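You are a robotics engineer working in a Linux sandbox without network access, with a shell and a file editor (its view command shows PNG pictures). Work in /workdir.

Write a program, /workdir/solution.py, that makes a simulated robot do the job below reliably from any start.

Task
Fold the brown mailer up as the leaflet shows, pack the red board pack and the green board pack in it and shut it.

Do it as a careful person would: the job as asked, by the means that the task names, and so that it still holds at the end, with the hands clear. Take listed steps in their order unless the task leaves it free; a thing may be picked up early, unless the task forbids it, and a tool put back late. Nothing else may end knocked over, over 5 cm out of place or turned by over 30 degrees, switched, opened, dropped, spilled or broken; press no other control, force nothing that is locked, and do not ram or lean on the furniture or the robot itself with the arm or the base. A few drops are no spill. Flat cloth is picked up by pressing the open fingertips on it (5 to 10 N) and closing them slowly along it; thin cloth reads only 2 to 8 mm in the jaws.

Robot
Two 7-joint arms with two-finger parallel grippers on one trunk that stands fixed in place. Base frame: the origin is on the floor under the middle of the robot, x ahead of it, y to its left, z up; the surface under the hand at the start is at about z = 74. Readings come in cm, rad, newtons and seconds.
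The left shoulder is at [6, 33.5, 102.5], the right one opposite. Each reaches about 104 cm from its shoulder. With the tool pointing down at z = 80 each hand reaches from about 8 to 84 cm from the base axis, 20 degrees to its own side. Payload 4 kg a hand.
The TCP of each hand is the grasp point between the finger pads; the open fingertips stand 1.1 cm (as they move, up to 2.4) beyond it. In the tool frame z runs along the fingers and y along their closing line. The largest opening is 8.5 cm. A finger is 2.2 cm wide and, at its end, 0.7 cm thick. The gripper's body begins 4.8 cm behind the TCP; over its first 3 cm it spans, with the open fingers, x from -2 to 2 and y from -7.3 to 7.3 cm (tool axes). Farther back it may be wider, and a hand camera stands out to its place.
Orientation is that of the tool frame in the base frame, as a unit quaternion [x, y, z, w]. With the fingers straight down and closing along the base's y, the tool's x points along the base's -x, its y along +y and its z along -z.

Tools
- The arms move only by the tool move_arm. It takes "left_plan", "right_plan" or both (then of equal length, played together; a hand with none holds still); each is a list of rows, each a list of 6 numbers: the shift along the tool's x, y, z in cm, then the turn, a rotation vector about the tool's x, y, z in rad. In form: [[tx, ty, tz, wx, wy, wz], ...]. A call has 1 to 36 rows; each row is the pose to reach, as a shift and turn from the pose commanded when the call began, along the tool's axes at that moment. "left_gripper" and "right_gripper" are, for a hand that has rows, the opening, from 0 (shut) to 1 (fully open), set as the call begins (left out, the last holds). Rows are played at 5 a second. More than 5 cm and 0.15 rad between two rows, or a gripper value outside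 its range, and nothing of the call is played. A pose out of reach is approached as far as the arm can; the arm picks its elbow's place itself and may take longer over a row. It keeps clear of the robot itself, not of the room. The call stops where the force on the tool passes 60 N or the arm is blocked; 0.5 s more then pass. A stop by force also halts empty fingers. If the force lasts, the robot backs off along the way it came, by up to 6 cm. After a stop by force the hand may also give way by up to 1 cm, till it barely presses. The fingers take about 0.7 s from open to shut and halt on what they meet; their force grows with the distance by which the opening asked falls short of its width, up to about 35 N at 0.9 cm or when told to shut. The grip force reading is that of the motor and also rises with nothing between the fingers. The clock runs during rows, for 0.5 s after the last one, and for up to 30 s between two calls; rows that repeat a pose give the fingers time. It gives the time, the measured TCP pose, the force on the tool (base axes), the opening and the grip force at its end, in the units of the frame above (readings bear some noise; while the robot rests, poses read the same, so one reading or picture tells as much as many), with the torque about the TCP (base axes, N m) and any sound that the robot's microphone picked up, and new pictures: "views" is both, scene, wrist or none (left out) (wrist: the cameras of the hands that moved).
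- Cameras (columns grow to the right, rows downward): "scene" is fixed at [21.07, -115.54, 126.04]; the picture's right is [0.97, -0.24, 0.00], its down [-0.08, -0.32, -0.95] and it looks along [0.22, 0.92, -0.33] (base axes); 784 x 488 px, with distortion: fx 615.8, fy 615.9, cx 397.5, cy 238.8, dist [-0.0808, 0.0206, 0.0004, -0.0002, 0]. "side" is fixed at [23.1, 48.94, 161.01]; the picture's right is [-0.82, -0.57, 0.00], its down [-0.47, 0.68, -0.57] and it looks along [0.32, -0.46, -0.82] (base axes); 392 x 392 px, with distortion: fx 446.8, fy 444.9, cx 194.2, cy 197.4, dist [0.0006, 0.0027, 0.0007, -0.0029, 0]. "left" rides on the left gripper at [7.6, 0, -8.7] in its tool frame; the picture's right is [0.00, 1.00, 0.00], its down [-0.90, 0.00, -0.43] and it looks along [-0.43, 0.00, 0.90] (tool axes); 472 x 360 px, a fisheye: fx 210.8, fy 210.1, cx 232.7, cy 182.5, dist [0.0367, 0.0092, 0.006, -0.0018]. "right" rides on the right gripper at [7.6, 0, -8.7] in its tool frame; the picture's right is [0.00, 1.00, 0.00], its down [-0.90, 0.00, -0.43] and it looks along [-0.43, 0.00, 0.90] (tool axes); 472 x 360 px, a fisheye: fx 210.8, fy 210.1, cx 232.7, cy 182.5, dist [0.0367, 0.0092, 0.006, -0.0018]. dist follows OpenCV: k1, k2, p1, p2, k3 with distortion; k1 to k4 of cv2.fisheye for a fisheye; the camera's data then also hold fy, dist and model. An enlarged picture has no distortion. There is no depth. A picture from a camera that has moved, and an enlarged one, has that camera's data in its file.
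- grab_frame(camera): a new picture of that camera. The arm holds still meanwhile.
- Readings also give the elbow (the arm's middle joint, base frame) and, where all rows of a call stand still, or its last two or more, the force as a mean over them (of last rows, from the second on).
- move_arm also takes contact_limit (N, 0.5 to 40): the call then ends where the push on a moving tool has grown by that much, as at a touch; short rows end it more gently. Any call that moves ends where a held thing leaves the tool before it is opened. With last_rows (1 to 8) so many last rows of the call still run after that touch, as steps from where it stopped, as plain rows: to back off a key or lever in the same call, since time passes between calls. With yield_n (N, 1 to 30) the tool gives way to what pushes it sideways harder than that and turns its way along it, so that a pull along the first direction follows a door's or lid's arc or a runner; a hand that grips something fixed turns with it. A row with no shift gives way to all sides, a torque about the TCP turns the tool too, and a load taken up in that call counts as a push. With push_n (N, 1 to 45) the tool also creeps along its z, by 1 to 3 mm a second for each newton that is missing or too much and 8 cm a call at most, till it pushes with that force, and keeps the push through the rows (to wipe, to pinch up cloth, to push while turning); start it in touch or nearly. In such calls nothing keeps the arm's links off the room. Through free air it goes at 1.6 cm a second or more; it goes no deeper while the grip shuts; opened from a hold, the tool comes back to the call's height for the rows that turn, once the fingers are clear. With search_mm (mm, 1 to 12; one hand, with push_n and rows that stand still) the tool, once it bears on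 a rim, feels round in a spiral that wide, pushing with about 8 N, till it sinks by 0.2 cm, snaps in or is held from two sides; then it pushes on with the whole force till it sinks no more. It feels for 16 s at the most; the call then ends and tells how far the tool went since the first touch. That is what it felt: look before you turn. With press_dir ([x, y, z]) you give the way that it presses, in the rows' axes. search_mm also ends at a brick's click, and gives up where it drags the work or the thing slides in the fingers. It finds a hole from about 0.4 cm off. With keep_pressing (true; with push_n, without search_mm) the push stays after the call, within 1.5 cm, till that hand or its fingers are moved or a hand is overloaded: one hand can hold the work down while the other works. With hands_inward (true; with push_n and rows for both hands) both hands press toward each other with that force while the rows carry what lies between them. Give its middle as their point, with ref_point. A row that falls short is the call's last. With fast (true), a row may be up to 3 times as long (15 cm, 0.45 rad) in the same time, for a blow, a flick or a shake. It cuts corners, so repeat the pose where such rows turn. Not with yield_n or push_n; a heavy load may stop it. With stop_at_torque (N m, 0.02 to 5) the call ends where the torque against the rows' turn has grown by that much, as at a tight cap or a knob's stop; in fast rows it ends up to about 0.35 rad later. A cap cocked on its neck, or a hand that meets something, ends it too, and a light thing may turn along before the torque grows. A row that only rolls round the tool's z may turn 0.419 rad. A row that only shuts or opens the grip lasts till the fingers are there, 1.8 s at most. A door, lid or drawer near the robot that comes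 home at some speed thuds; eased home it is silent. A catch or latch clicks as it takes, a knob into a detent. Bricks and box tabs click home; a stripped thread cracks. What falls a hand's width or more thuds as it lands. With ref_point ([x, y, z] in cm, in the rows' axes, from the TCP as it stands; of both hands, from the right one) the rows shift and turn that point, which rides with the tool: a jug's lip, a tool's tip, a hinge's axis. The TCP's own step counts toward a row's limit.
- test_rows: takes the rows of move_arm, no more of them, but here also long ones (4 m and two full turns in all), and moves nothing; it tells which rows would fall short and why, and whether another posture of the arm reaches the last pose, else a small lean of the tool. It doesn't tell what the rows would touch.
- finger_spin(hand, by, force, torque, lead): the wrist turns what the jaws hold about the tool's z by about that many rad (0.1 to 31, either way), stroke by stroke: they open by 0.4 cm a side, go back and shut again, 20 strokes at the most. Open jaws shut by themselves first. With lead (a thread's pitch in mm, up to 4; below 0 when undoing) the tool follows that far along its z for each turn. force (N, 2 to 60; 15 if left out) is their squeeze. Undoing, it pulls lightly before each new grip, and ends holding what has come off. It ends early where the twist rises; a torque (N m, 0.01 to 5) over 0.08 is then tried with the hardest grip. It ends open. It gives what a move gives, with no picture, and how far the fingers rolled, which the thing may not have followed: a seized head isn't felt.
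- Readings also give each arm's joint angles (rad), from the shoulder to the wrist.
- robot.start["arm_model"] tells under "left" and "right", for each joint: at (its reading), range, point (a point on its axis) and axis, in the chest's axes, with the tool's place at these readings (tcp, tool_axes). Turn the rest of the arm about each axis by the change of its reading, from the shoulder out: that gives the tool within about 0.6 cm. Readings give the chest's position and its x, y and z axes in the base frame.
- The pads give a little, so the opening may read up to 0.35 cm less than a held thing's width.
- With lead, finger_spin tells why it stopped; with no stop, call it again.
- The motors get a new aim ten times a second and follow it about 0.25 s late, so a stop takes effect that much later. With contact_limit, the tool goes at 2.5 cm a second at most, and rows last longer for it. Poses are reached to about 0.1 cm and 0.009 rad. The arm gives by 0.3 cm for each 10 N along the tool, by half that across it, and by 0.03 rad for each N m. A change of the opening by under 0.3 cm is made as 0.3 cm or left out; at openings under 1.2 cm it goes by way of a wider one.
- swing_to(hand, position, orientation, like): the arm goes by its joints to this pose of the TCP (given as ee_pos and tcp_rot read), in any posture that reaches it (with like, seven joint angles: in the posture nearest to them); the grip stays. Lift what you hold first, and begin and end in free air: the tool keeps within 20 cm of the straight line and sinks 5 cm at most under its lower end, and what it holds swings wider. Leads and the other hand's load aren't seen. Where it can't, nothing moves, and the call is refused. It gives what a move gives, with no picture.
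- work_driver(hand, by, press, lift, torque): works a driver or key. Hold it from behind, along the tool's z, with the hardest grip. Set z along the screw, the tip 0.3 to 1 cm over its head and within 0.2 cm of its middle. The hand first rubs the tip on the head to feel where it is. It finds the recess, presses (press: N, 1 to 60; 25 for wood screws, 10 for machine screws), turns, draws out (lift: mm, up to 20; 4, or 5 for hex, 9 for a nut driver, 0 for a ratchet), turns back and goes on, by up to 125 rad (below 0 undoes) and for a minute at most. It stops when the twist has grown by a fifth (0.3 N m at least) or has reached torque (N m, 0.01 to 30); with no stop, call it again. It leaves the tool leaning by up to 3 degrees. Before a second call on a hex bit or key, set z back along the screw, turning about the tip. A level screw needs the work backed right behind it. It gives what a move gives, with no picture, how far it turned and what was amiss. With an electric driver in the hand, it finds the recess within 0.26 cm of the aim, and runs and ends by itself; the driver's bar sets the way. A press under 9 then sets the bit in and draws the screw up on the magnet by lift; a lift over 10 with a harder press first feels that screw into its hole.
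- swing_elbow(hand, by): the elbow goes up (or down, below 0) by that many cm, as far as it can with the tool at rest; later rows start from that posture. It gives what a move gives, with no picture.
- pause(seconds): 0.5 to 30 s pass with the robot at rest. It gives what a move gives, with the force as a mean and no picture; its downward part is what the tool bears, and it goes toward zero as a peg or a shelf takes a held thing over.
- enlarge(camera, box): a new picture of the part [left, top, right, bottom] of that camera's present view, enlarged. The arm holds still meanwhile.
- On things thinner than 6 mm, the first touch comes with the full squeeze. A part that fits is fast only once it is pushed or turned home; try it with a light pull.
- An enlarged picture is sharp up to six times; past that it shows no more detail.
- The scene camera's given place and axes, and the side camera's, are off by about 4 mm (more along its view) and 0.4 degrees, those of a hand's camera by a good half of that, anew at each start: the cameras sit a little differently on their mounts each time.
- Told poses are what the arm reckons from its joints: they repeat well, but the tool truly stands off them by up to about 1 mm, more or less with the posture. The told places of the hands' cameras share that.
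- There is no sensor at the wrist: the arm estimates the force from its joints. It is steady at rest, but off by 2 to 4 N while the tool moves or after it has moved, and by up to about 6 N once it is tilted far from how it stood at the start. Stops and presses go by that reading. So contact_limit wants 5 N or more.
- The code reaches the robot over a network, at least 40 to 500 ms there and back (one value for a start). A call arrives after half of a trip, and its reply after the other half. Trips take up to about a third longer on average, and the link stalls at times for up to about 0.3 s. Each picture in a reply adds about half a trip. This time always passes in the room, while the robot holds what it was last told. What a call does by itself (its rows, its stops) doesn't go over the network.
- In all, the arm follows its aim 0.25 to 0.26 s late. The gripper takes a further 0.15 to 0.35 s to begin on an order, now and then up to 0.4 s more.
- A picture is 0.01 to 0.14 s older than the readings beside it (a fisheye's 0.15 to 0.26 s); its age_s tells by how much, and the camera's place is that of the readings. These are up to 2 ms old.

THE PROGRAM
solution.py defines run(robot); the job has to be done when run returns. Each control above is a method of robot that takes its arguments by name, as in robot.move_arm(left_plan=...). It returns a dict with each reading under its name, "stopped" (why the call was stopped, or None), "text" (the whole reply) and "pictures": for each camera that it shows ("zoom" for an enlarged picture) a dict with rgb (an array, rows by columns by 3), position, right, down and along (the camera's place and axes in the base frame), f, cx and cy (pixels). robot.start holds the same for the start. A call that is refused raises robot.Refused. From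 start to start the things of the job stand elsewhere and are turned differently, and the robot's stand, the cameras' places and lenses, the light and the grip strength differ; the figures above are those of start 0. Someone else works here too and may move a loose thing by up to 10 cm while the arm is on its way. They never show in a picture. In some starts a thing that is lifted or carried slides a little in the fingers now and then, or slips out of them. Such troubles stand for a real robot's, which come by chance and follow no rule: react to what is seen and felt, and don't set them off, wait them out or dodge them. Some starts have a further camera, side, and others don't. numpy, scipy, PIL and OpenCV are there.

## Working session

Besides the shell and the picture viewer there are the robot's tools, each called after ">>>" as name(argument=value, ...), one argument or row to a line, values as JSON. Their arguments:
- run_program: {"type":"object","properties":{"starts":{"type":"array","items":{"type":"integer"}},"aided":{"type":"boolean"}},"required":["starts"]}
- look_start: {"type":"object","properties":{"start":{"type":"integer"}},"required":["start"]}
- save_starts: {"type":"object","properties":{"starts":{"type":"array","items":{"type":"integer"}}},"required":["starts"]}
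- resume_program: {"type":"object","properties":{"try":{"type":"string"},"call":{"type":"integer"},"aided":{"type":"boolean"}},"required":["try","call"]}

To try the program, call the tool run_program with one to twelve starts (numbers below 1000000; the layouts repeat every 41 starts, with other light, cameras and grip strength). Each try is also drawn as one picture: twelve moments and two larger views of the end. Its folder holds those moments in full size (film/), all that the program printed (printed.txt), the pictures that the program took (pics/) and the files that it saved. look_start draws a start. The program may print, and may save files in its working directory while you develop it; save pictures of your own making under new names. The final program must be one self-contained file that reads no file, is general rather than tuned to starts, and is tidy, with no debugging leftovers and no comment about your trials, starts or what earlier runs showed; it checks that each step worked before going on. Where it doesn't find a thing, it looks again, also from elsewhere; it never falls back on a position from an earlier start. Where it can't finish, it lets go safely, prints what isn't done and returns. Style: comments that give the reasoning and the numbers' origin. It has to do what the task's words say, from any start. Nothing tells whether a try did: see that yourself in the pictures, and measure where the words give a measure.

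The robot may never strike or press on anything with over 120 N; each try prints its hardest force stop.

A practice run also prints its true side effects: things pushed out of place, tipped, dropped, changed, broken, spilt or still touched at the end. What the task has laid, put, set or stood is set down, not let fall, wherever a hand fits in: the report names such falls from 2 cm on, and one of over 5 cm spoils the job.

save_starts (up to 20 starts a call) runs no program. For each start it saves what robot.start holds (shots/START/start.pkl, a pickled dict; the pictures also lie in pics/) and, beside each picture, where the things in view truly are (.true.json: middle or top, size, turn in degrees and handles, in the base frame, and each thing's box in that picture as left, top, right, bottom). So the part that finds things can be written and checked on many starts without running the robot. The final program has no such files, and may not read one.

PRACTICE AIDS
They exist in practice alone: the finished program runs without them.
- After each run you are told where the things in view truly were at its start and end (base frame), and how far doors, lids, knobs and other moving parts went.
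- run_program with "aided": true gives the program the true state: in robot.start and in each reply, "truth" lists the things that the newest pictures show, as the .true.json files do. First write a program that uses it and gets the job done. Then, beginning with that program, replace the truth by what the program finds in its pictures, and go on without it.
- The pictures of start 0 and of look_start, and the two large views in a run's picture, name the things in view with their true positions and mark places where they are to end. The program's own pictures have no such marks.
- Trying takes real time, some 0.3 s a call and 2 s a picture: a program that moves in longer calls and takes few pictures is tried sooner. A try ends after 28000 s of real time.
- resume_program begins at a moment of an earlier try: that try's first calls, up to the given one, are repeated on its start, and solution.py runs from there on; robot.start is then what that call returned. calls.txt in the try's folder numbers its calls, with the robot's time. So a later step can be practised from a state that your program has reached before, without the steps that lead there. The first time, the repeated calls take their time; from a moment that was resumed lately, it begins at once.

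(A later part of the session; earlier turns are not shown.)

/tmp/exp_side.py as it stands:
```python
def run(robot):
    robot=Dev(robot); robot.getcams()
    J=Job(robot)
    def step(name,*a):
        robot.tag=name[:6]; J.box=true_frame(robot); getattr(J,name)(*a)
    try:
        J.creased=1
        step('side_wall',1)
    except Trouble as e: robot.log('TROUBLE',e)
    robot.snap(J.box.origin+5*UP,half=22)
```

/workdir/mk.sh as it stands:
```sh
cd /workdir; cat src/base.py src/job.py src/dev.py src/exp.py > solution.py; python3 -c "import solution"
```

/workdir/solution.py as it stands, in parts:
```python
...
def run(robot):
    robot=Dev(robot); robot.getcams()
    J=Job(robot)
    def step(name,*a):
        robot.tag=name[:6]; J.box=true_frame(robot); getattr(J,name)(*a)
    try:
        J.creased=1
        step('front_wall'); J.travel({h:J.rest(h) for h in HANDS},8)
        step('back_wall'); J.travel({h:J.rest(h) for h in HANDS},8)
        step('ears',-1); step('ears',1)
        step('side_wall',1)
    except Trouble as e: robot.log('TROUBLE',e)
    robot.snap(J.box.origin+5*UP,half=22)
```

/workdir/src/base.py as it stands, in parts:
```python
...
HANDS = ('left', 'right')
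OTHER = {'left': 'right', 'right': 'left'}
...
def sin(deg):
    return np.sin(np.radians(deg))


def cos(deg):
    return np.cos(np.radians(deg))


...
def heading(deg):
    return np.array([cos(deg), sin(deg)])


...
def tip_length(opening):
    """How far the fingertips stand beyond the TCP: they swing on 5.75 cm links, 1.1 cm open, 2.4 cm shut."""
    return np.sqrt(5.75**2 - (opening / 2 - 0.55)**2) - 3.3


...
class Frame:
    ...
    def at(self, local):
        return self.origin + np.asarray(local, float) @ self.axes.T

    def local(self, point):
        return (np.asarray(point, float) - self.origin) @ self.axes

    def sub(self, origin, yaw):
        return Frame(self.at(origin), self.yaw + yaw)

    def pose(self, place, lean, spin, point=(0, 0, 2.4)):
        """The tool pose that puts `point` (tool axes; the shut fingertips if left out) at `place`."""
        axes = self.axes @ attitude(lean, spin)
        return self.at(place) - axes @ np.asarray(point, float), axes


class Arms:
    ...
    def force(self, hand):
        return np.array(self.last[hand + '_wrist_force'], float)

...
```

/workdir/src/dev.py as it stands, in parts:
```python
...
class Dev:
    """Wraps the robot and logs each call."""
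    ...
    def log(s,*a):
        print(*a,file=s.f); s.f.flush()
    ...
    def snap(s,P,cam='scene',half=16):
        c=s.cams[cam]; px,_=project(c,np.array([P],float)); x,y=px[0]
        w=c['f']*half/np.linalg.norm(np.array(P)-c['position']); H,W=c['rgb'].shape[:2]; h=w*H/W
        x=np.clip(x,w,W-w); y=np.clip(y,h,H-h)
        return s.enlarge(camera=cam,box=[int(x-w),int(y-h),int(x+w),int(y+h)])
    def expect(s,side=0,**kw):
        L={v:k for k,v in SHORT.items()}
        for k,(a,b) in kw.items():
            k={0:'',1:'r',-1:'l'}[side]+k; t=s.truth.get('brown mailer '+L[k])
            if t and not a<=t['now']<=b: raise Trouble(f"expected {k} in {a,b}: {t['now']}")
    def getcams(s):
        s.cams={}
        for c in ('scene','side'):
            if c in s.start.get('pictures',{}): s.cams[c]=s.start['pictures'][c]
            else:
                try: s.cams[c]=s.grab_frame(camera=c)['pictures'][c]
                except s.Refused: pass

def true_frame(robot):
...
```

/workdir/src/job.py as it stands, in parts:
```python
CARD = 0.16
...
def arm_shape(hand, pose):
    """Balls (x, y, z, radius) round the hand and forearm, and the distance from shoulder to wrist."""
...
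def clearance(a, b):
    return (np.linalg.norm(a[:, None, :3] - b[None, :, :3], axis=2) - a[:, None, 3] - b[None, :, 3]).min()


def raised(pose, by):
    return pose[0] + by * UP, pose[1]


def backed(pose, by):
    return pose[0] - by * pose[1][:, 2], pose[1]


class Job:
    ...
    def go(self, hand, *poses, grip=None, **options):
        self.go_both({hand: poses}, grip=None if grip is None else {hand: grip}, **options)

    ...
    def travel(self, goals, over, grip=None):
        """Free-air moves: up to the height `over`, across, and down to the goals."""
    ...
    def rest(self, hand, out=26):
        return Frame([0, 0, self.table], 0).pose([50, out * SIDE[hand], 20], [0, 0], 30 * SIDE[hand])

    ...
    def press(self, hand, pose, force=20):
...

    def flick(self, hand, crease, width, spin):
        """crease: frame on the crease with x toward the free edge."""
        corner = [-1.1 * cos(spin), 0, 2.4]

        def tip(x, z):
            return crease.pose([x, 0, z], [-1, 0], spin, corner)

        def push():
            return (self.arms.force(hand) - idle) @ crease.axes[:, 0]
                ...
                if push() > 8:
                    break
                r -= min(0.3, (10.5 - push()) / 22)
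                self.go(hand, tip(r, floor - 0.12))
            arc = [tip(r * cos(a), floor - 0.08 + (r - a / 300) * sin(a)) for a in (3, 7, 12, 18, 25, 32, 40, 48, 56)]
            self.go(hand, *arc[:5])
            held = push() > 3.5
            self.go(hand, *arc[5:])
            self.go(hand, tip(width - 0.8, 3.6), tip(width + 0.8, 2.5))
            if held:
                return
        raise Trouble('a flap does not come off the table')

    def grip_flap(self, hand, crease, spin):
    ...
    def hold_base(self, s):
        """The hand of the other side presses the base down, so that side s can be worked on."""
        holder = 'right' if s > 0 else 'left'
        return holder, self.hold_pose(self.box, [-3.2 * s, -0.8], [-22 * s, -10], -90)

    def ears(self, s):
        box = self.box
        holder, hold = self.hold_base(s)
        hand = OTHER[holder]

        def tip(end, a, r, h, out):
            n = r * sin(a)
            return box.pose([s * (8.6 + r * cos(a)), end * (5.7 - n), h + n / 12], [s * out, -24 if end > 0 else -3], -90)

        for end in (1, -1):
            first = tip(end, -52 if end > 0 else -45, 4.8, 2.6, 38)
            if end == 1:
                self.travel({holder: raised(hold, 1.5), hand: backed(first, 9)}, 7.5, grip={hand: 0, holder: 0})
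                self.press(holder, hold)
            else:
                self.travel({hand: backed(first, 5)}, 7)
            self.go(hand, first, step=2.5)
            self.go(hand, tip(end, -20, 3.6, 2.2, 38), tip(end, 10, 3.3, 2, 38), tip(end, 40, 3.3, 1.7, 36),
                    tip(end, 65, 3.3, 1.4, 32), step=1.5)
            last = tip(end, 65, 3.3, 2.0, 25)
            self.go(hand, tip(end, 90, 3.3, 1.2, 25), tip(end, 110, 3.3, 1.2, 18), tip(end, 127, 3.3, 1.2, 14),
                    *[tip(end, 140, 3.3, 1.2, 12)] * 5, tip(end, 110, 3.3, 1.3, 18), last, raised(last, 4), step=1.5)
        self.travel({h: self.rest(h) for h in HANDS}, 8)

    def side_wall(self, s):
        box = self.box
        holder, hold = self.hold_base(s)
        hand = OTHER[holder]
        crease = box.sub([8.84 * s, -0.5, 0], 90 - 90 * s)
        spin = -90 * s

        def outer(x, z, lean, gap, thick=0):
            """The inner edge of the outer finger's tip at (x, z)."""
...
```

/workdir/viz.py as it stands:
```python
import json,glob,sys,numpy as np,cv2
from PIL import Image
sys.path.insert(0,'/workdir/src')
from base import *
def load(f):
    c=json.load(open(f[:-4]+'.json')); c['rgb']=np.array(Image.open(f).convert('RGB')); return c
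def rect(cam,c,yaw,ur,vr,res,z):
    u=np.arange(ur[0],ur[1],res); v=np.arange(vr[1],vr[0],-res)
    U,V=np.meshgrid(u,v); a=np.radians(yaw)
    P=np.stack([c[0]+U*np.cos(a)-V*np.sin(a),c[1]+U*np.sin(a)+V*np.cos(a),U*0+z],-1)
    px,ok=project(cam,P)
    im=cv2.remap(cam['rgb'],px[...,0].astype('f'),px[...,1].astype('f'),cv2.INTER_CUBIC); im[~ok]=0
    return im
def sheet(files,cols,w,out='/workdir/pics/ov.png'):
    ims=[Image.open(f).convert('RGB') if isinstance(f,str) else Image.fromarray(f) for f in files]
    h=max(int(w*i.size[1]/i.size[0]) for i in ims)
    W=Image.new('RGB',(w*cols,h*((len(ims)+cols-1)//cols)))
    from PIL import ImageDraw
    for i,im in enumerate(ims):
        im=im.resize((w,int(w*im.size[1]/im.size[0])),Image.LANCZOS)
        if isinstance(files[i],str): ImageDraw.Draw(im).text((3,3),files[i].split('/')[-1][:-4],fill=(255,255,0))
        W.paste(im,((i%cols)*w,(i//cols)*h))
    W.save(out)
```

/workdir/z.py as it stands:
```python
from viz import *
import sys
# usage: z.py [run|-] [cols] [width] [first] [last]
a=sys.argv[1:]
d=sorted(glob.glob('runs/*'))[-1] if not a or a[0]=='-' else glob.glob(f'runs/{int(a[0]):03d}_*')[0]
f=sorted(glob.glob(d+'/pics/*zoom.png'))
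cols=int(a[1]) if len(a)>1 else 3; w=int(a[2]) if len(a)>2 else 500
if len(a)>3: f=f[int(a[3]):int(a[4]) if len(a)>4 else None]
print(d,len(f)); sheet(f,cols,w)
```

View /workdir/pics/ov.png

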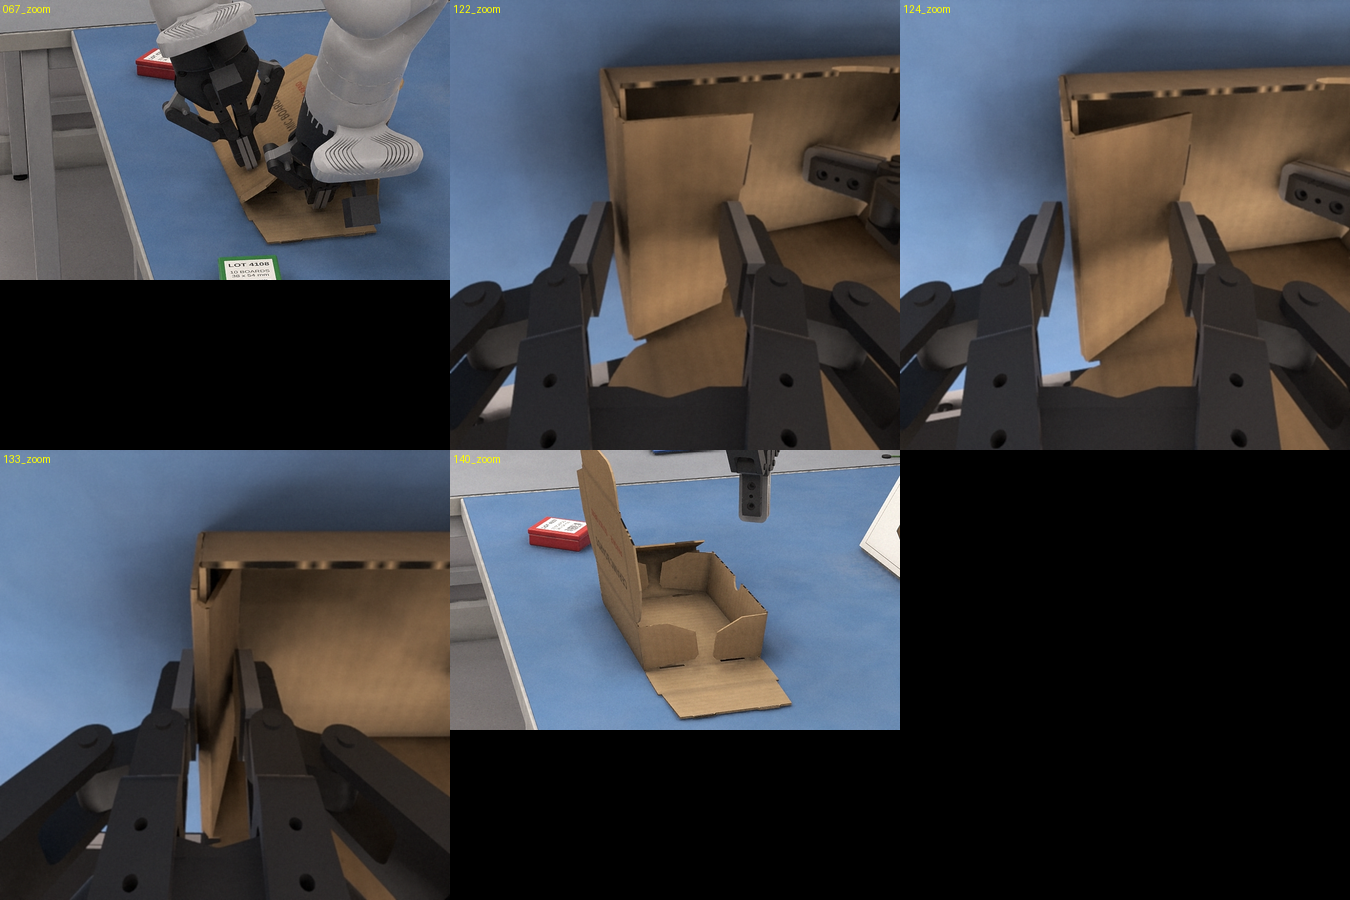

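```bash
cd /workdir && cp src/exp.py /tmp/exp_all.py && cat > src/exp.py <<'E'
def run(robot):
    robot=Dev(robot); robot.getcams()
    J=Job(robot); J.box=box=true_frame(robot)
    hand='left'
    try:
        p=J.arms.pose[hand]
        J.go(hand,p,grip=0,hold=2)
        for k in range(1,8):
            J.go(hand,raised(p,-0.2*k),hold=1)
            if J.arms.force(hand)[2]>38: break
        robot.enlarge(camera=hand, box=[176,120,296,260])
        J.go(hand,raised(p,-0.3),hold=1)
        J.go(hand,raised(p,-0.3),grip=2.5,hold=2)
        J.go(hand,raised(p,6))
    except Trouble as e: robot.log('TROUBLE',e)
E
sh mk.sh
```

```text
(no output)
```

>>> resume_program(
  try="025_start0",
  call=105,
  aided=true,
)

```text
start 0: the program ran to its end; ended at 252 s after 14 calls; force stops 0; side effects: pk box is still touched; picture: runs/026_start0/film.png
truly, at the start (base frame, cm): brown mailer middle [47.8, -4.2, 74.1], turned -96.0 degrees; red board pack middle [43.7, 27.6, 75.0], turned 54.0 degrees; brown mailer inside top [48.2, -4.2, 74.2], turned -96.0 degrees; green board pack middle [41.0, -28.1, 75.0], turned -8.0 degrees; brown mailer right inner wall middle [46.0, -20.4, 74.1], turned to 0.0 degrees (shut 90.0, open 0.0); brown mailer right wall top middle [46.3, -17.9, 74.1], turned to 0.0 degrees (shut 90.0, open 0.0); brown mailer right outer wall middle [46.6, -15.3, 74.1], turned to -0.0 degrees (shut 90.0, open 0.0); brown mailer right back ear middle [54.4, -16.0, 74.1], turned to 0.0 degrees (shut 90.0, open 0.0); brown mailer right front ear middle [38.9, -14.3, 74.1], turned to -0.0 degrees (shut 90.0, open 0.0); brown mailer right lid wing middle [62.7, -15.6, 74.1], turned to 0.0 degrees (shut 90.0, open 0.0); brown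 mailer back wall middle [55.7, -5.0, 74.1], turned to -0.0 degrees (shut 90.0, open 0.0); brown mailer left inner wall middle [49.6, 12.0, 74.1], turned to 0.0 degrees (shut 90.0, open 0.0); brown mailer left front ear middle [41.3, 7.6, 74.1], turned to -0.0 degrees (shut 90.0, open 0.0); brown mailer left wall top middle [49.3, 9.5, 74.1], turned to 0.0 degrees (shut 90.0, open 0.0); brown mailer left outer wall middle [49.0, 7.0, 74.1], turned to -0.0 degrees (shut 90.0, open 0.0); brown mailer front wall middle [40.0, -3.3, 74.1], turned to 0.0 degrees (shut 90.0, open 0.0)
truly, at the end (base frame, cm): brown mailer middle [50.4, -0.8, 74.1], turned 91.0 degrees; red board pack middle [43.7, 27.6, 75.0], turned 54.0 degrees; brown mailer inside top [50.0, -0.8, 74.2], turned 91.0 degrees; green board pack middle [41.0, -28.1, 75.0], turned -8.0 degrees; brown mailer right inner wall middle [50.2, 8.8, 79.2], turned to 75.0 degrees (shut 90.0, open 0.0); brown mailer left back ear middle [47.2, -9.7, 76.6], turned to 86.7 degrees (shut 90.0, open 0.0); brown mailer left front ear middle [54.2, -9.8, 76.6], turned to 78.2 degrees (shut 90.0, open 0.0); brown mailer right wall top middle [50.2, 10.9, 78.1], turned to 29.9 degrees (shut 90.0, open 0.0); brown mailer front wall middle [56.3, -0.7, 76.4], turned to 82.5 degrees (shut 90.0, open 0.0); brown mailer back wall middle [44.5, -1.0, 76.4], turned to 82.5 degrees (shut 90.0, open 0.0); brown mailer right lid wing middle [43.3, 8.7, 84.5], turned to 0.1 degrees (shut 90.0, open 0.0); brown mailer left outer wall middle [50.7, -12.0, 74.1], turned to 0.0 degrees (shut 90.0, open 0.0); brown mailer right front ear middle [53.7, 8.2, 76.6], turned to 82.1 degrees (shut 90.0, open 0.0); brown mailer right outer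 wall middle [50.2, 9.4, 76.0], turned to 52.1 degrees (shut 90.0, open 0.0); brown mailer right back ear middle [46.7, 8.0, 76.6], turned to 81.7 degrees (shut 90.0, open 0.0); brown mailer left wall top middle [50.8, -14.6, 74.1], turned to 1.1 degrees (shut 90.0, open 0.0)
truly, parts that move: brown mailer right inner wall turns from 90 (shut) to 0 (open) degrees: 0 at the start, 0 to 129.1 on the way, 75 at the end; brown mailer right wall top turns from 90 (shut) to 0 (open) degrees: 0 at the start, 0 to 55.5 on the way, 29.9 at the end; brown mailer right outer wall turns from 90 (shut) to 0 (open) degrees: -0 at the start, -0 to 90.6 on the way, 52.1 at the end; brown mailer right back ear turns from 90 (shut) to 0 (open) degrees: 0 at the start, -22.1 to 90.7 on the way, 81.7 at the end; brown mailer right front ear turns from 90 (shut) to 0 (open) degrees: -0 at the start, -27.7 to 90.8 on the way, 82.1 at the end; brown mailer right lid wing turns from 90 (shut) to 0 (open) degrees: 0 at the start, 0 to 0.1 on the way, 0.1 at the end; brown mailer back wall turns from 90 (shut) to 0 (open) degrees: -0 at the start, -0 to 150 on the way, 82.5 at the end; brown mailer left inner wall turns from 90 (shut) to 0 (open) degrees: 0 at the start, 0 to 0 on the way, 0 at the end
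```

```bash
cd /workdir && ./lg - x; python3 z.py - 3 450
```

```text
0 star  L:[50.9,7.7,77.8]o0.59 R:[50.8,-4.7,76.6]f[-3,-1,4]o0.0 [50.5,-0.9] y92 F82 B82 lbe87 lfe78 rbe90 rfe90 ro91 rt52 ri127 stopped in row 3 (left hand): the held thing left the tool
3 L:[50.9,7.8,77.8] [50.5,-0.8] y92 rt54 
4 L:f[0,0,3] ri125 
5 L:f[0,1,8] 
6 L:f[-4,1,13] 
7 L:f[-4,1,17] R:[50.8,-4.7,76.7] 
8 L:[51.0,7.8,77.8] [50.5,-0.8] y91 
9 L:f[-5,2,22] [50.5,-0.9] y91 
10 L:f[-8,3,26] 
12 L:[51.0,7.7,77.8]f[-2,1,7] R:[50.8,-4.7,76.6] rt56 
13 L:f[1,-2,-1]o2.54 R:[50.7,-4.7,76.6] [50.4,-0.9] y91 rt46 ri117 
14 L:[50.9,7.8,83.9] [50.4,-0.8] y91 rbe82 rfe82 ro52 rt30 ri75 
runs/026_start0 1
```

```bash
cd /workdir && cat > src/exp.py <<'E'
def run(robot):
    robot=Dev(robot); robot.getcams()
    J=Job(robot); J.box=box=true_frame(robot)
    hand='left'; other='right'
    try:
        p=J.arms.pose[hand]; u=box.local(p[0])[0]; robot.log(u)
        J.go(hand,p,grip=1.0,hold=2)
        q=box.pose([u,-2.2,2.2],[0,-35],-90)
        J.go(hand,q,step=1)
        J.go(hand,q,grip=0.7,hold=2)
        def top(z): return box.pose([u,2,z],[-30,-12],180,[0.6,0,2.4])
        robot.log(clearance(arm_shape(hand,q)[0],arm_shape(other,top(5))[0]))
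        J.go(other,raised(J.arms.pose[other],7),backed(top(6),4),top(5.8),hold=1)
        for z in (5.3,5.1,4.9,4.7,4.5,4.3,4.1,3.9):
            J.go(other,top(z),hold=1)
            if J.arms.force(other)[2]>30: break
        robot.snap(box.at([5,0,6]),'side')
        J.go(other,top(6),backed(top(6),4))
        J.go(hand,q,grip=2.5,hold=2)
        J.go(hand,raised(q,6))
    except Trouble as e: robot.log('TROUBLE',e)
E
sh mk.sh
```

```text
(no output)
```

>>> resume_program(
  try="025_start0",
  call=105,
  aided=true,
)

```text
start 0: the program ran to its end; ended at 263 s after 19 calls; force stops 0; side effects: pk box right side is still touched; pk box right inner is still touched; picture: runs/027_start0/film.png
truly, at the start (base frame, cm): brown mailer middle [47.8, -4.2, 74.1], turned -96.0 degrees; red board pack middle [43.7, 27.6, 75.0], turned 54.0 degrees; brown mailer inside top [48.2, -4.2, 74.2], turned -96.0 degrees; green board pack middle [41.0, -28.1, 75.0], turned -8.0 degrees; brown mailer right inner wall middle [46.0, -20.4, 74.1], turned to 0.0 degrees (shut 90.0, open 0.0); brown mailer right wall top middle [46.3, -17.9, 74.1], turned to 0.0 degrees (shut 90.0, open 0.0); brown mailer right outer wall middle [46.6, -15.3, 74.1], turned to -0.0 degrees (shut 90.0, open 0.0); brown mailer right back ear middle [54.4, -16.0, 74.1], turned to 0.0 degrees (shut 90.0, open 0.0); brown mailer right front ear middle [38.9, -14.3, 74.1], turned to -0.0 degrees (shut 90.0, open 0.0); brown mailer right lid wing middle [62.7, -15.6, 74.1], turned to 0.0 degrees (shut 90.0, open 0.0); brown mailer back wall middle [55.7, -5.0, 74.1], turned to -0.0 degrees (shut 90.0, open 0.0); brown mailer left inner wall middle [49.6, 12.0, 74.1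], turned to 0.0 degrees (shut 90.0, open 0.0); brown mailer left front ear middle [41.3, 7.6, 74.1], turned to -0.0 degrees (shut 90.0, open 0.0); brown mailer left wall top middle [49.3, 9.5, 74.1], turned to 0.0 degrees (shut 90.0, open 0.0); brown mailer left outer wall middle [49.0, 7.0, 74.1], turned to -0.0 degrees (shut 90.0, open 0.0); brown mailer front wall middle [40.0, -3.3, 74.1], turned to 0.0 degrees (shut 90.0, open 0.0)
truly, at the end (base frame, cm): brown mailer middle [52.9, 0.6, 77.6], turned 92.0 degrees; red board pack middle [43.7, 27.6, 75.0], turned 54.0 degrees; brown mailer inside top [52.4, 0.6, 77.5], turned 92.0 degrees; green board pack middle [41.0, -28.1, 75.0], turned -8.0 degrees; brown mailer right front ear middle [54.8, 8.8, 82.1], turned to 89.1 degrees (shut 90.0, open 0.0); brown mailer right wall top middle [50.7, 8.9, 83.0], turned to 45.9 degrees (shut 90.0, open 0.0); brown mailer right inner wall middle [51.3, 7.4, 81.3], turned to 97.3 degrees (shut 90.0, open 0.0); brown mailer right outer wall middle [51.7, 9.2, 80.7], turned to 87.2 degrees (shut 90.0, open 0.0); brown mailer right back ear middle [48.5, 8.9, 79.4], turned to 89.0 degrees (shut 90.0, open 0.0); brown mailer right lid wing middle [42.1, 9.2, 85.3], turned to 0.1 degrees (shut 90.0, open 0.0); brown mailer front wall middle [57.3, 0.2, 82.0], turned to 83.4 degrees (shut 90.0, open 0.0); brown mailer lid middle [42.5, -0.4, 84.0], turned to -1.2 degrees (shut 90.0, open 0.0); brown mailer back wall middle [46.5, 0.4, 77.4], turned to 83.1 degrees (shut 90.0, open 0.0); brown mailer tuck flap middle [38.6, -1.2, 90.4], turned to 0.8 degrees (shut 90.0, open 0.0); brown mailer left back ear middle [48.9, -8.3, 77.6], turned to 86.4 degrees (shut 90.0, open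 0.0); brown mailer left front ear middle [55.3, -8.8, 80.3], turned to 78.0 degrees (shut 90.0, open 0.0)
truly, parts that move: brown mailer right inner wall turns from 90 (shut) to 0 (open) degrees: 0 at the start, 0 to 127.2 on the way, 97.3 at the end; brown mailer right wall top turns from 90 (shut) to 0 (open) degrees: 0 at the start, 0 to 70.1 on the way, 45.9 at the end; brown mailer right outer wall turns from 90 (shut) to 0 (open) degrees: -0 at the start, -0 to 90.6 on the way, 87.2 at the end; brown mailer right back ear turns from 90 (shut) to 0 (open) degrees: 0 at the start, 0 to 90 on the way, 89 at the end; brown mailer right front ear turns from 90 (shut) to 0 (open) degrees: -0 at the start, -0 to 89.9 on the way, 89.1 at the end; brown mailer right lid wing turns from 90 (shut) to 0 (open) degrees: 0 at the start, 0 to 0.1 on the way, 0.1 at the end; brown mailer back wall turns from 90 (shut) to 0 (open) degrees: -0 at the start, -0 to 83.2 on the way, 83.1 at the end; brown mailer left inner wall turns from 90 (shut) to 0 (open) degrees: 0 at the start, 0 to 0 on the way, 0 at the end
```

```bash
cd /workdir && ./lg - x; python3 z.py - 3 450
```

```text
0 star  L:[50.9,7.7,77.8]o0.59 R:[50.8,-4.7,76.6]f[-3,-1,4]o0.0 [50.5,-0.9] y92 F82 B82 lbe87 lfe78 rbe90 rfe90 ro91 rt52 ri127 stopped in row 3 (left hand): the held thing left the tool
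8.5909804961074
3 L:f[1,-3,0]o1.01 [50.4,-0.8] y92 rt49 
4 L:[53.8,7.9,78.1] R:[50.9,-4.7,76.6] [51.1,-0.6] y88 
5 L:[53.8,7.8,78.1]f[0,1,0]o0.86 R:[50.7,-4.7,76.7] [51.5,-0.7] y90 stopped in row 3 (left hand): the held thing left the tool
6 [51.5,-0.8] y90 rt51 ri125 
-1.1707727921110642
7 L:o0.74 R:[48.8,7.0,82.1]f[-1,0,-1] [51.6,-0.8] y91 
8 R:[48.8,7.0,81.6] 
9 R:f[-3,-1,4] 
10 R:[48.8,7.0,81.5]f[-3,-2,7] rt53 
11 R:[48.8,7.1,81.5] [51.6,-0.8,74.2] y91 t1 
12 R:[48.8,7.0,81.5]f[-4,-2,11] [51.6,-0.8] y91 rt55 ri122 
13 R:[48.8,7.1,81.4]f[-5,-3,14] [51.6,-0.8,74.2] y91 t1 L-2 rt61 ri117 
14 rt65 ri114 
15 R:f[-6,-4,19] [51.6,-0.8,74.3] y91 t1 rt69 ri110 
17 L:[53.8,7.7,78.2] R:[49.6,5.0,85.7]f[-2,0,0] [51.6,-0.9] y91 rt65 ri114 
18 L:o2.54 R:[49.7,5.0,85.6] [51.9,-0.5] y93 ro88 rt52 ri104 
19 L:[53.8,8.0,83.8]f[5,1,-8] R:[49.6,5.1,86.1]f[-6,-2,6] [52.9,0.6,77.6] y92 t24 rt46 ri97 
runs/027_start0 1
```

```bash
cd /workdir && cp src/job.py src/job_straddle.bak && python3 - <<'E'
s=open('src/job.py').read()
s=s[:s.index("    def side_wall")]
s=s.replace("def flick(self, hand, crease, width, spin):","def flick(self, hand, crease, width, spin, aside=0, stay=False):")
s=s.replace("return crease.pose([x, 0, z], [-1, 0], spin, corner)","return crease.pose([x, 0, z], [-1, aside], spin, corner)")
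s=s.replace("            self.go(hand, tip(width - 0.8, 3.6), tip(width + 0.8, 2.5))","            if held and stay:\n                return\n            self.go(hand, tip(width - 0.8, 3.6), tip(width + 0.8, 2.5))")
s+='''    def right_walls(self, hand, s):
        box = self.box

        def behind(u, v):
            return box.pose([s * u, v, 2.8], [45 * s, 10], -90, [1.1, 0, 2.4])

        def before(v, z):
            return box.pose([6.5 * s, v, z], [10 * s, -8], -90, [-1.1, 0, 2.4])

        self.travel({hand: backed(behind(12, 8), 6)}, 7)
        self.go(hand, behind(11, 7.5), behind(7.8, 7), behind(7.8, 5.68), step=1.2, hold=1)
        self.go(hand, behind(7.8, 7), behind(11, 7.5), backed(behind(12, 8), 6))
        self.go(hand, box.pose([17 * s, -3, 7], [30 * s, -8], -90), before(-7.5, 7), before(-7, 3))
        self.go(hand, before(-5.64, 3), step=0.7, hold=1)
        self.go(hand, before(-7, 3), before(-7.5, 7))

    def side_wall(self, s):
        box = self.box
        holder, hold = self.hold_base(s)
        hand = OTHER[holder]
        outer = box.sub([8.84 * s, -1.5, 0], 90 - 90 * s)
        inner = outer.sub([5.17, 0, 0], 0)
        aside = -6 * s

        def tip(x, z, lean=0, across=-1.1):
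            return outer.pose([x, 0, z], [lean, aside], 0, [across, 0, 2.4])

        self.travel({holder: raised(hold, 1.5)}, 8, grip={holder: 0})
        self.press(holder, hold)
        if s > 0:
            self.right_walls(hand, s)
        self.travel({hand: tip(10.6, 3)}, 7, grip={hand: 0})
        if s != self.creased:
            self.flick(hand, inner, 4.54, 0, aside)
        self.go(hand, tip(10.5, 0.2), tip(9.45, 0.2), *[tip(5.17 + 4.3 * cos(a), 4.3 * sin(a) - 0.9) for a in (20, 30, 40, 50)],
                tip(6.7, 2.9), *[tip(5.2 + 3.4 * cos(a), 3.4 * sin(a) + 0.25) for a in (90, 110, 130, 150, 165, 180)], step=1)
        self.robot.pause(seconds=6)
        self.go(hand, tip(2.5, 2.6), tip(4, 3.6), tip(6.2, 3.6), tip(6.2, 1), step=1.5)
        self.flick(hand, outer, 5.25, 0, aside, stay=True)
        self.go(hand, *[tip(0.08 + 4.3 * cos(a), 4.3 * sin(a)) for a in (65, 78, 88)])
        self.robot.expect(s, o=(75, 100))
        self.go(hand, tip(0.3, 4.3, 50))
        self.go(hand, tip(0.15, 5.2, 50), tip(0.3, 5.0, 50, 0), step=0.5)
        self.robot.snap(outer.origin, half=12)
        for lean in (50, 35, 20, 8, 0, -5):
            self.go(hand, tip(-0.6 * sin(lean) - 0.5 * (50 - lean) / 50, 4.77 - 0.55 * cos(lean), lean, 0), step=0.5, hold=1)
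        self.robot.snap(outer.origin, half=12)
        self.go(hand, tip(0, 5.5, 0, 0), tip(3, 8, 0, 0))
        self.travel({h: self.rest(h) for h in HANDS}, 9)
'''
open('src/job.py','w').write(s)
E
cp /tmp/exp_side.py src/exp.py; sh mk.sh
```

```text
(no output)
```

>>> resume_program(
  try="025_start0",
  call=75,
  aided=true,
)

```text
start 0: the program ran to its end; ended at 255 s after 35 calls; force stops 0; side effects: none; picture: runs/028_start0/film.png
truly, at the start (base frame, cm): brown mailer middle [47.8, -4.2, 74.1], turned -96.0 degrees; red board pack middle [43.7, 27.6, 75.0], turned 54.0 degrees; brown mailer inside top [48.2, -4.2, 74.2], turned -96.0 degrees; green board pack middle [41.0, -28.1, 75.0], turned -8.0 degrees; brown mailer right inner wall middle [46.0, -20.4, 74.1], turned to 0.0 degrees (shut 90.0, open 0.0); brown mailer right wall top middle [46.3, -17.9, 74.1], turned to 0.0 degrees (shut 90.0, open 0.0); brown mailer right outer wall middle [46.6, -15.3, 74.1], turned to -0.0 degrees (shut 90.0, open 0.0); brown mailer right back ear middle [54.4, -16.0, 74.1], turned to 0.0 degrees (shut 90.0, open 0.0); brown mailer right front ear middle [38.9, -14.3, 74.1], turned to -0.0 degrees (shut 90.0, open 0.0); brown mailer right lid wing middle [62.7, -15.6, 74.1], turned to 0.0 degrees (shut 90.0, open 0.0); brown mailer back wall middle [55.7, -5.0, 74.1], turned to -0.0 degrees (shut 90.0, open 0.0); brown mailer left inner wall middle [49.6, 12.0, 74.1], turned to 0.0 degrees (shut 90.0, open 0.0); brown mailer left front ear middle [41.3, 7.6, 74.1], turned to -0.0 degrees (shut 90.0, open 0.0); brown mailer left wall top middle [49.3, 9.5, 74.1], turned to 0.0 degrees (shut 90.0, open 0.0); brown mailer left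 outer wall middle [49.0, 7.0, 74.1], turned to -0.0 degrees (shut 90.0, open 0.0); brown mailer front wall middle [40.0, -3.3, 74.1], turned to 0.0 degrees (shut 90.0, open 0.0)
truly, at the end (base frame, cm): brown mailer middle [50.5, -0.9, 74.1], turned 92.0 degrees; red board pack middle [43.7, 27.6, 75.0], turned 54.0 degrees; brown mailer inside top [50.1, -1.0, 74.2], turned 92.0 degrees; green board pack middle [41.0, -28.1, 75.0], turned -8.0 degrees; brown mailer left lid wing middle [41.4, -10.9, 83.9], turned to 1.2 degrees (shut 90.0, open 0.0); brown mailer right lid wing middle [40.9, 8.5, 83.9], turned to 0.6 degrees (shut 90.0, open 0.0); brown mailer left inner wall middle [50.9, -17.3, 74.2], turned to 0.0 degrees (shut 90.0, open 0.0); brown mailer right wall top middle [50.2, 10.0, 78.6], turned to 8.3 degrees (shut 90.0, open 0.0); brown mailer right inner wall middle [50.2, 8.1, 80.0], turned to 75.1 degrees (shut 90.0, open 0.0); brown mailer left wall top middle [50.8, -14.7, 74.1], turned to 1.1 degrees (shut 90.0, open 0.0); brown mailer left back ear middle [46.6, -9.8, 77.0], turned to 86.7 degrees (shut 90.0, open 0.0); brown mailer left front ear middle [54.8, -10.1, 76.9], turned to 74.0 degrees (shut 90.0, open 0.0); brown mailer left outer wall middle [50.8, -12.1, 74.1], turned to 0.0 degrees (shut 90.0, open 0.0); brown mailer right outer wall middle [50.2, 8.9, 76.2], turned to 64.3 degrees (shut 90.0, open 0.0); brown mailer right front ear middle [54.3, 8.1, 77.0], turned to 82.1 degrees (shut 90.0, open 0.0); brown mailer right back ear middle [46.1, 7.9, 77.0], turned to 81.4 degrees (shut 90.0, open 0.0)
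truly, parts that move: brown mailer right inner wall turns from 90 (shut) to 0 (open) degrees: 0 at the start, 0 to 155.8 on the way, 75.1 at the end; brown mailer right wall top turns from 90 (shut) to 0 (open) degrees: 0 at the start, 0 to 24.2 on the way, 8.3 at the end; brown mailer right outer wall turns from 90 (shut) to 0 (open) degrees: -0 at the start, -0.1 to 112.3 on the way, 64.3 at the end; brown mailer right back ear turns from 90 (shut) to 0 (open) degrees: 0 at the start, -22.1 to 145.2 on the way, 81.4 at the end; brown mailer right front ear turns from 90 (shut) to 0 (open) degrees: -0 at the start, -27.7 to 146.3 on the way, 82.1 at the end; brown mailer right lid wing turns from 90 (shut) to 0 (open) degrees: 0 at the start, 0 to 0.6 on the way, 0.6 at the end; brown mailer back wall turns from 90 (shut) to 0 (open) degrees: -0 at the start, -0 to 150 on the way, 68.7 at the end; brown mailer left inner wall turns from 90 (shut) to 0 (open) degrees: 0 at the start, 0 to 0 on the way, 0 at the end
```

```bash
cd /workdir && ./lg - ; python3 z.py - 3 450
```

```text
0 star  L:o0.0 R:o0.0 [50.4,-1.0] y91 lbe87 lfe78 rbe81 rfe82 rt7 ri32 
3 SIDE_W F82 B79 
4 R:f[-3,0,4] 
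5 R:f[-8,-4,18] 
6 
7 B89 
8 
9 
10 F92 
11 F88 
12 
13 L:f[0,0,4] rt24 ri156 
14 paus [50.4,-0.9] y91 
15 L:f[0,0,0] rt11 ri92 
16 
17 L:f[-2,0,6] 
18 L:f[0,6,2] 
19 L:f[-1,9,4] ri99 
20 [50.5,-0.9] y91 ro19 rt15 
21 L:f[0,1,-1] [50.5,-1.0] y91 F85 B84 rbe84 rfe85 ro60 rt13 ri93 
22 rbe89 rfe89 ro88 rt11 
23 
24 
26 L:f[0,3,5] R:f[-5,-2,17] F78 B78 rbe130 rfe130 ro99 rt14 ri81 
27 L:f[-1,2,0] F75 B75 rbe140 rfe140 ro106 rt12 ri76 
28 B73 rbe143 rfe143 ro109 rt9 ri72 
29 L:f[2,2,2] F72 B71 lfe76 rbe145 rfe146 ro111 
30 F70 
31 [50.5,-0.9] y91 B69 lfe74 rfe144 rt7 
33 L:f[0,-1,-2] [50.5,-0.9] y92 rbe82 rfe83 ro64 ri75 
34 R:f[0,-1,0] 
runs/028_start0 3
```

View /workdir/pics/ov.png

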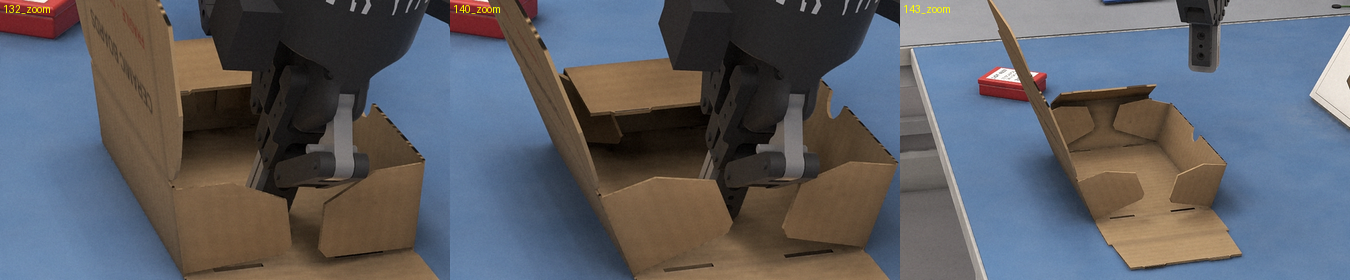

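```bash
cd /workdir && cp src/job.py src/job_onefinger.bak && python3 - <<'E'
s=open('src/job.py').read()
s=s[:s.index("    def side_wall")]
old=s[s.index("            self.go(hand, tip(end, -20, 3.6"):s.index("            last = tip(end, 65")]
s=s.replace(old,'''            for p in (tip(end, -20, 3.6, 2.2, 38), tip(end, 10, 3.3, 2, 38), tip(end, 25, 3.3, 1.85, 37), tip(end, 40, 3.3, 1.7, 36), tip(end, 52, 3.3, 1.55, 34), tip(end, 65, 3.3, 1.4, 32)):
                self.go(hand, p, step=1.5)
''')
s=s.replace("*[tip(end, 140, 3.3, 1.2, 12)] * 5,","*[tip(end, 140 - 2 * end, 3.3, 1.2, 12)] * 20,").replace("140 - 2 * end","142 - 2 * end")
s+='''    def side_wall(self, s):
        box = self.box
        holder, hold = self.hold_base(s)
        hand = OTHER[holder]
        crease = box.sub([8.84 * s, -0.8, 0], 90 - 90 * s)
        spin, aside = -90 * s, -6 * s

        def outer(x, z, lean, gap):
            """The inner edge of the outer finger's tip at (x, z)."""
            return crease.pose([x, 0, z], [lean, aside], spin, [0, gap / 2 * sin(spin), tip_length(gap)])

        def chain(a, d, reach=5.12, deep=0.9):
            x, z = reach * heading(a) + deep * heading(d)
            return crease.pose([x, 0, z + CARD / 2], [90 - d, aside], spin)

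        self.travel({holder: raised(hold, 1.5)}, 8, grip={holder: 0})
        self.press(holder, hold, 24)
        if s > 0:
            self.right_walls(hand, s)
        self.travel({hand: crease.pose([12.5, 0, 4], [0, aside], 0)}, 7, grip={hand: 0})
        if s != self.creased:
            self.flick(hand, crease.sub([5.17, 0, 0], 0), 4.54, 0, aside)
        self.grip_flap(hand, crease.sub([5.17, 0, 0], 0), spin)
        self.go(hand, chain(2, 75), chain(2, 95), step=0.7)
        self.go(hand, chain(2, 95), grip=0, hold=3)
        for a, d, reach in ((4, 100, 4.9), (6, 103, 4.7), (8, 106, 4.5), (9, 109, 4.3), (9, 112, 4.1)):
            self.go(hand, chain(a, d, reach), hold=1)
        self.robot.pause(seconds=5)
        self.robot.expect(s, t=(80, 180))
        self.go(hand, chain(12, 100, 4.85))
        self.go(hand, chain(12, 100, 4.85), grip=0.7, hold=2)
        self.go(hand, *[chain(a, 100 + a * 0.08, 4.9) for a in (20, 35, 50)], step=1)
        self.go(hand, *[chain(a, 100 + a * 0.08, 4.95) for a in (65, 80, 94)], hold=6)
        self.go(hand, chain(75, 106, 4.95), chain(55, 104, 4.9))
        self.go(hand, backed(chain(55, 104), 4.6), outer(7, 9, 30, 1.2), outer(8, 4, 55, 1.2), step=2)
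        self.go(hand, outer(7.5, 1.8, 55, 4.3), grip=4.3, hold=2)
        self.go(hand, outer(4, 1.9, 55, 4.3), step=1)
        self.go(hand, outer(2, 2.5, 55, 4.3), step=1)
        self.go(hand, outer(0.4, 3.6, 50, 4.3), step=0.7)
        self.robot.expect(s, o=(70, 110))
        self.go(hand, outer(0.3, 3.6, 30, 4.3), step=0.7, swing=0.07)
        self.go(hand, outer(0.3, 3.6, 15, 4.3), step=0.7, swing=0.07)
        self.go(hand, outer(0.3, 2.6, 10, 4.3), step=0.4, swing=0.07)
        for z, lean, gap in ((2.6, 8, 2.8), (1.8, 4, 2.0), (1.3, 0, 1.3), (0.9, 0, 0.75)):
            self.go(hand, outer(0.15, z, lean, gap), step=0.4)
            self.go(hand, self.arms.pose[hand], grip=gap, hold=1)
        self.go(hand, outer(0.1, 0.9, 0, 0.65), grip=0, hold=3)
        self.robot.enlarge(camera=hand, box=[176,120,296,260])
        self.go(hand, self.arms.pose[hand], grip=2.5, hold=2)
        self.go(hand, raised(self.arms.pose[hand], 6))
        self.travel({h: self.rest(h) for h in HANDS}, 9)
'''
open('src/job.py','w').write(s)
s=open('/tmp/exp_side.py').read()
s=s.replace("        step('side_wall',1)\n","""        step('ears',-1); step('ears',1)
        step('side_wall',1)
""")
open('src/exp.py','w').write(s)
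E
sh mk.sh
```

```text
(no output)
```

>>> resume_program(
  try="025_start0",
  call=53,
  aided=true,
)

```text
start 0: the program ran to its end; ended at 206 s after 43 calls; force stops 1, the hardest at 60 N; side effects: pk box is still touched; pk box right front ear is still touched; picture: runs/029_start0/film.png
truly, at the start (base frame, cm): brown mailer middle [47.8, -4.2, 74.1], turned -96.0 degrees; red board pack middle [43.7, 27.6, 75.0], turned 54.0 degrees; brown mailer inside top [48.2, -4.2, 74.2], turned -96.0 degrees; green board pack middle [41.0, -28.1, 75.0], turned -8.0 degrees; brown mailer right inner wall middle [46.0, -20.4, 74.1], turned to 0.0 degrees (shut 90.0, open 0.0); brown mailer right wall top middle [46.3, -17.9, 74.1], turned to 0.0 degrees (shut 90.0, open 0.0); brown mailer right outer wall middle [46.6, -15.3, 74.1], turned to -0.0 degrees (shut 90.0, open 0.0); brown mailer right back ear middle [54.4, -16.0, 74.1], turned to 0.0 degrees (shut 90.0, open 0.0); brown mailer right front ear middle [38.9, -14.3, 74.1], turned to -0.0 degrees (shut 90.0, open 0.0); brown mailer right lid wing middle [62.7, -15.6, 74.1], turned to 0.0 degrees (shut 90.0, open 0.0); brown mailer back wall middle [55.7, -5.0, 74.1], turned to -0.0 degrees (shut 90.0, open 0.0); brown mailer left inner wall middle [49.6, 12.0, 74.1], turned to 0.0 degrees (shut 90.0, open 0.0); brown mailer left front ear middle [41.3, 7.6, 74.1], turned to -0.0 degrees (shut 90.0, open 0.0); brown mailer left wall top middle [49.3, 9.5, 74.1], turned to 0.0 degrees (shut 90.0, open 0.0); brown mailer left outer wall middle [49.0, 7.0, 74.1], turned to -0.0 degrees (shut 90.0, open 0.0); brown mailer front wall middle [40.0, -3.3, 74.1], turned to 0.0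 degrees (shut 90.0, open 0.0)
truly, at the end (base frame, cm): brown mailer middle [49.9, -0.5, 74.1], turned 91.0 degrees; red board pack middle [43.7, 27.6, 75.0], turned 54.0 degrees; brown mailer inside top [49.5, -0.5, 74.2], turned 91.0 degrees; green board pack middle [41.0, -28.1, 75.0], turned -8.0 degrees; brown mailer right front ear middle [53.7, 10.6, 75.6], turned to 0.1 degrees (shut 90.0, open 0.0); brown mailer front wall middle [53.8, -0.4, 75.7], turned to 136.5 degrees (shut 90.0, open 0.0); brown mailer left back ear middle [46.4, -8.9, 76.7], turned to 97.3 degrees (shut 90.0, open 0.0); brown mailer right outer wall middle [49.7, 10.7, 74.1], turned to -0.0 degrees (shut 90.0, open 0.0); brown mailer right wall top middle [49.6, 13.3, 74.1], turned to 7.1 degrees (shut 90.0, open 0.0); brown mailer right inner wall middle [49.6, 15.3, 75.6], turned to 31.5 degrees (shut 90.0, open 0.0); brown mailer back wall middle [43.9, -0.6, 76.4], turned to 79.6 degrees (shut 90.0, open 0.0); brown mailer left outer wall middle [50.1, -11.7, 74.1], turned to 1.0 degrees (shut 90.0, open 0.0); brown mailer left front ear middle [54.5, -11.4, 76.0], turned to -14.4 degrees (shut 90.0, open 0.0); brown mailer right back ear middle [46.1, 8.0, 76.7], turned to 89.2 degrees (shut 90.0, open 0.0); brown mailer left wall top middle [50.2, -14.3, 74.2], turned to 0.4 degrees (shut 90.0, open 0.0); brown mailer lid middle [42.5, -0.7, 84.1], turned to -0.2 degrees (shut 90.0, open 0.0)
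truly, parts that move: brown mailer right inner wall turns from 90 (shut) to 0 (open) degrees: 0 at the start, 0 to 32.4 on the way, 31.5 at the end; brown mailer right wall top turns from 90 (shut) to 0 (open) degrees: 0 at the start, 0 to 7.4 on the way, 7.1 at the end; brown mailer right outer wall turns from 90 (shut) to 0 (open) degrees: -0 at the start, -4 to 1.7 on the way, -0 at the end; brown mailer right back ear turns from 90 (shut) to 0 (open) degrees: 0 at the start, -22.1 to 89.3 on the way, 89.2 at the end; brown mailer right front ear turns from 90 (shut) to 0 (open) degrees: -0 at the start, -31.1 to 7.5 on the way, 0.1 at the end; brown mailer right lid wing turns from 90 (shut) to 0 (open) degrees: 0 at the start, 0 to 0.1 on the way, 0.1 at the end; brown mailer back wall turns from 90 (shut) to 0 (open) degrees: -0 at the start, -0 to 150 on the way, 79.6 at the end; brown mailer left inner wall turns from 90 (shut) to 0 (open) degrees: 0 at the start, 0 to 0 on the way, -0 at the end
```

```bash
cd /workdir && ./lg - | awk 'NF>1' ; python3 z.py - 3 450
```

```text
0 star  L:o0.0 R:o0.0 [49.9,-1.0] y89 lbe-8 lfe-12 rbe-8 rfe-12 rt7 ri32 
3 EARS F88 B88 
4 L:f[0,1,4] 
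5 L:f[-4,5,18] 
7 R:f[-3,1,2] lbe10 
8 R:f[-7,0,3] B94 lbe25 
9 R:f[-11,-7,5] [50.2,-1.0,74.2] y90 B99 lo-2 lt3 
10 L:f[-1,5,17] R:f[-13,-11,9] [50.4,-0.9,74.2] y91 t1 lbe29 lo-4 
11 R:f[-16,-16,12] [50.6,-0.8,74.2] y92 t1 L-2 
12 L:f[3,6,16] R:f[-2,-1,0] [51.1,-0.6] y95 B92 L0 lbe64 lo-0 lt1 
13 L:f[0,7,17] [50.7,-0.4] y93 B69 lbe98 lw9 
15 R:f[0,-8,6] F75 lfe-9 
16 R:f[-2,-11,16] F92 lfe6 
17 R:f[0,-13,8] [50.7,-0.4,74.3] y93 t1 F124 B71 lfe10 lo-5 lt5 
18 L:f[-1,8,21] R:f[6,-13,4] [50.7,-0.4,74.3] y93 t2 F132 B74 lo-7 ro2 
19 R:f[8,-19,5] [50.6,-0.4,74.3] y92 t2 lt7 
20 R:f[4,-21,13] [50.5,-0.3,74.3] y92 t2 
21 R:f[4,-26,17] F134 
22 L:f[2,2,15] R:f[-2,1,-1] [50.2,-0.3] y89 F93 lfe-14 rfe-31 lo0 lt0 
23 L:f[1,-2,-1] 
24 L:f[0,2,-1] 
25 R:f[-2,-1,5] 
26 R:f[-7,-4,19] 
28 B86 rbe11 
29 B92 rbe30 ro0 
30 rbe44 
31 rbe59 
32 rbe68 
33 rbe80 
34 B80 rbe89 
36 L:f[5,9,9] F82 
37 L:f[7,15,16] F76 rfe-7 
38 L:f[-4,21,24] F103 rfe7 
39 L:f[-6,23,19] [50.2,-0.3,74.2] y89 t1 F120 ro-3 
40 L:f[10,6,6] F137 rfe5 
41 L:f[14,7,7] 
42 L:f[2,-1,2] R:f[-1,-2,2] [49.9,-0.5] y91 rfe0 ro-0 stops so far: 1, the hardest at 60 N stopped in row 1 (right hand): the force on the tool passed its limit at 60 N (the readings are from after the stop)
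TROUBLE stopped in row 1 (right hand): the force on the tool passed its limit at 60 N (the readings are from after the stop); the commanded pose is now the measured one
runs/029_start0 1
```

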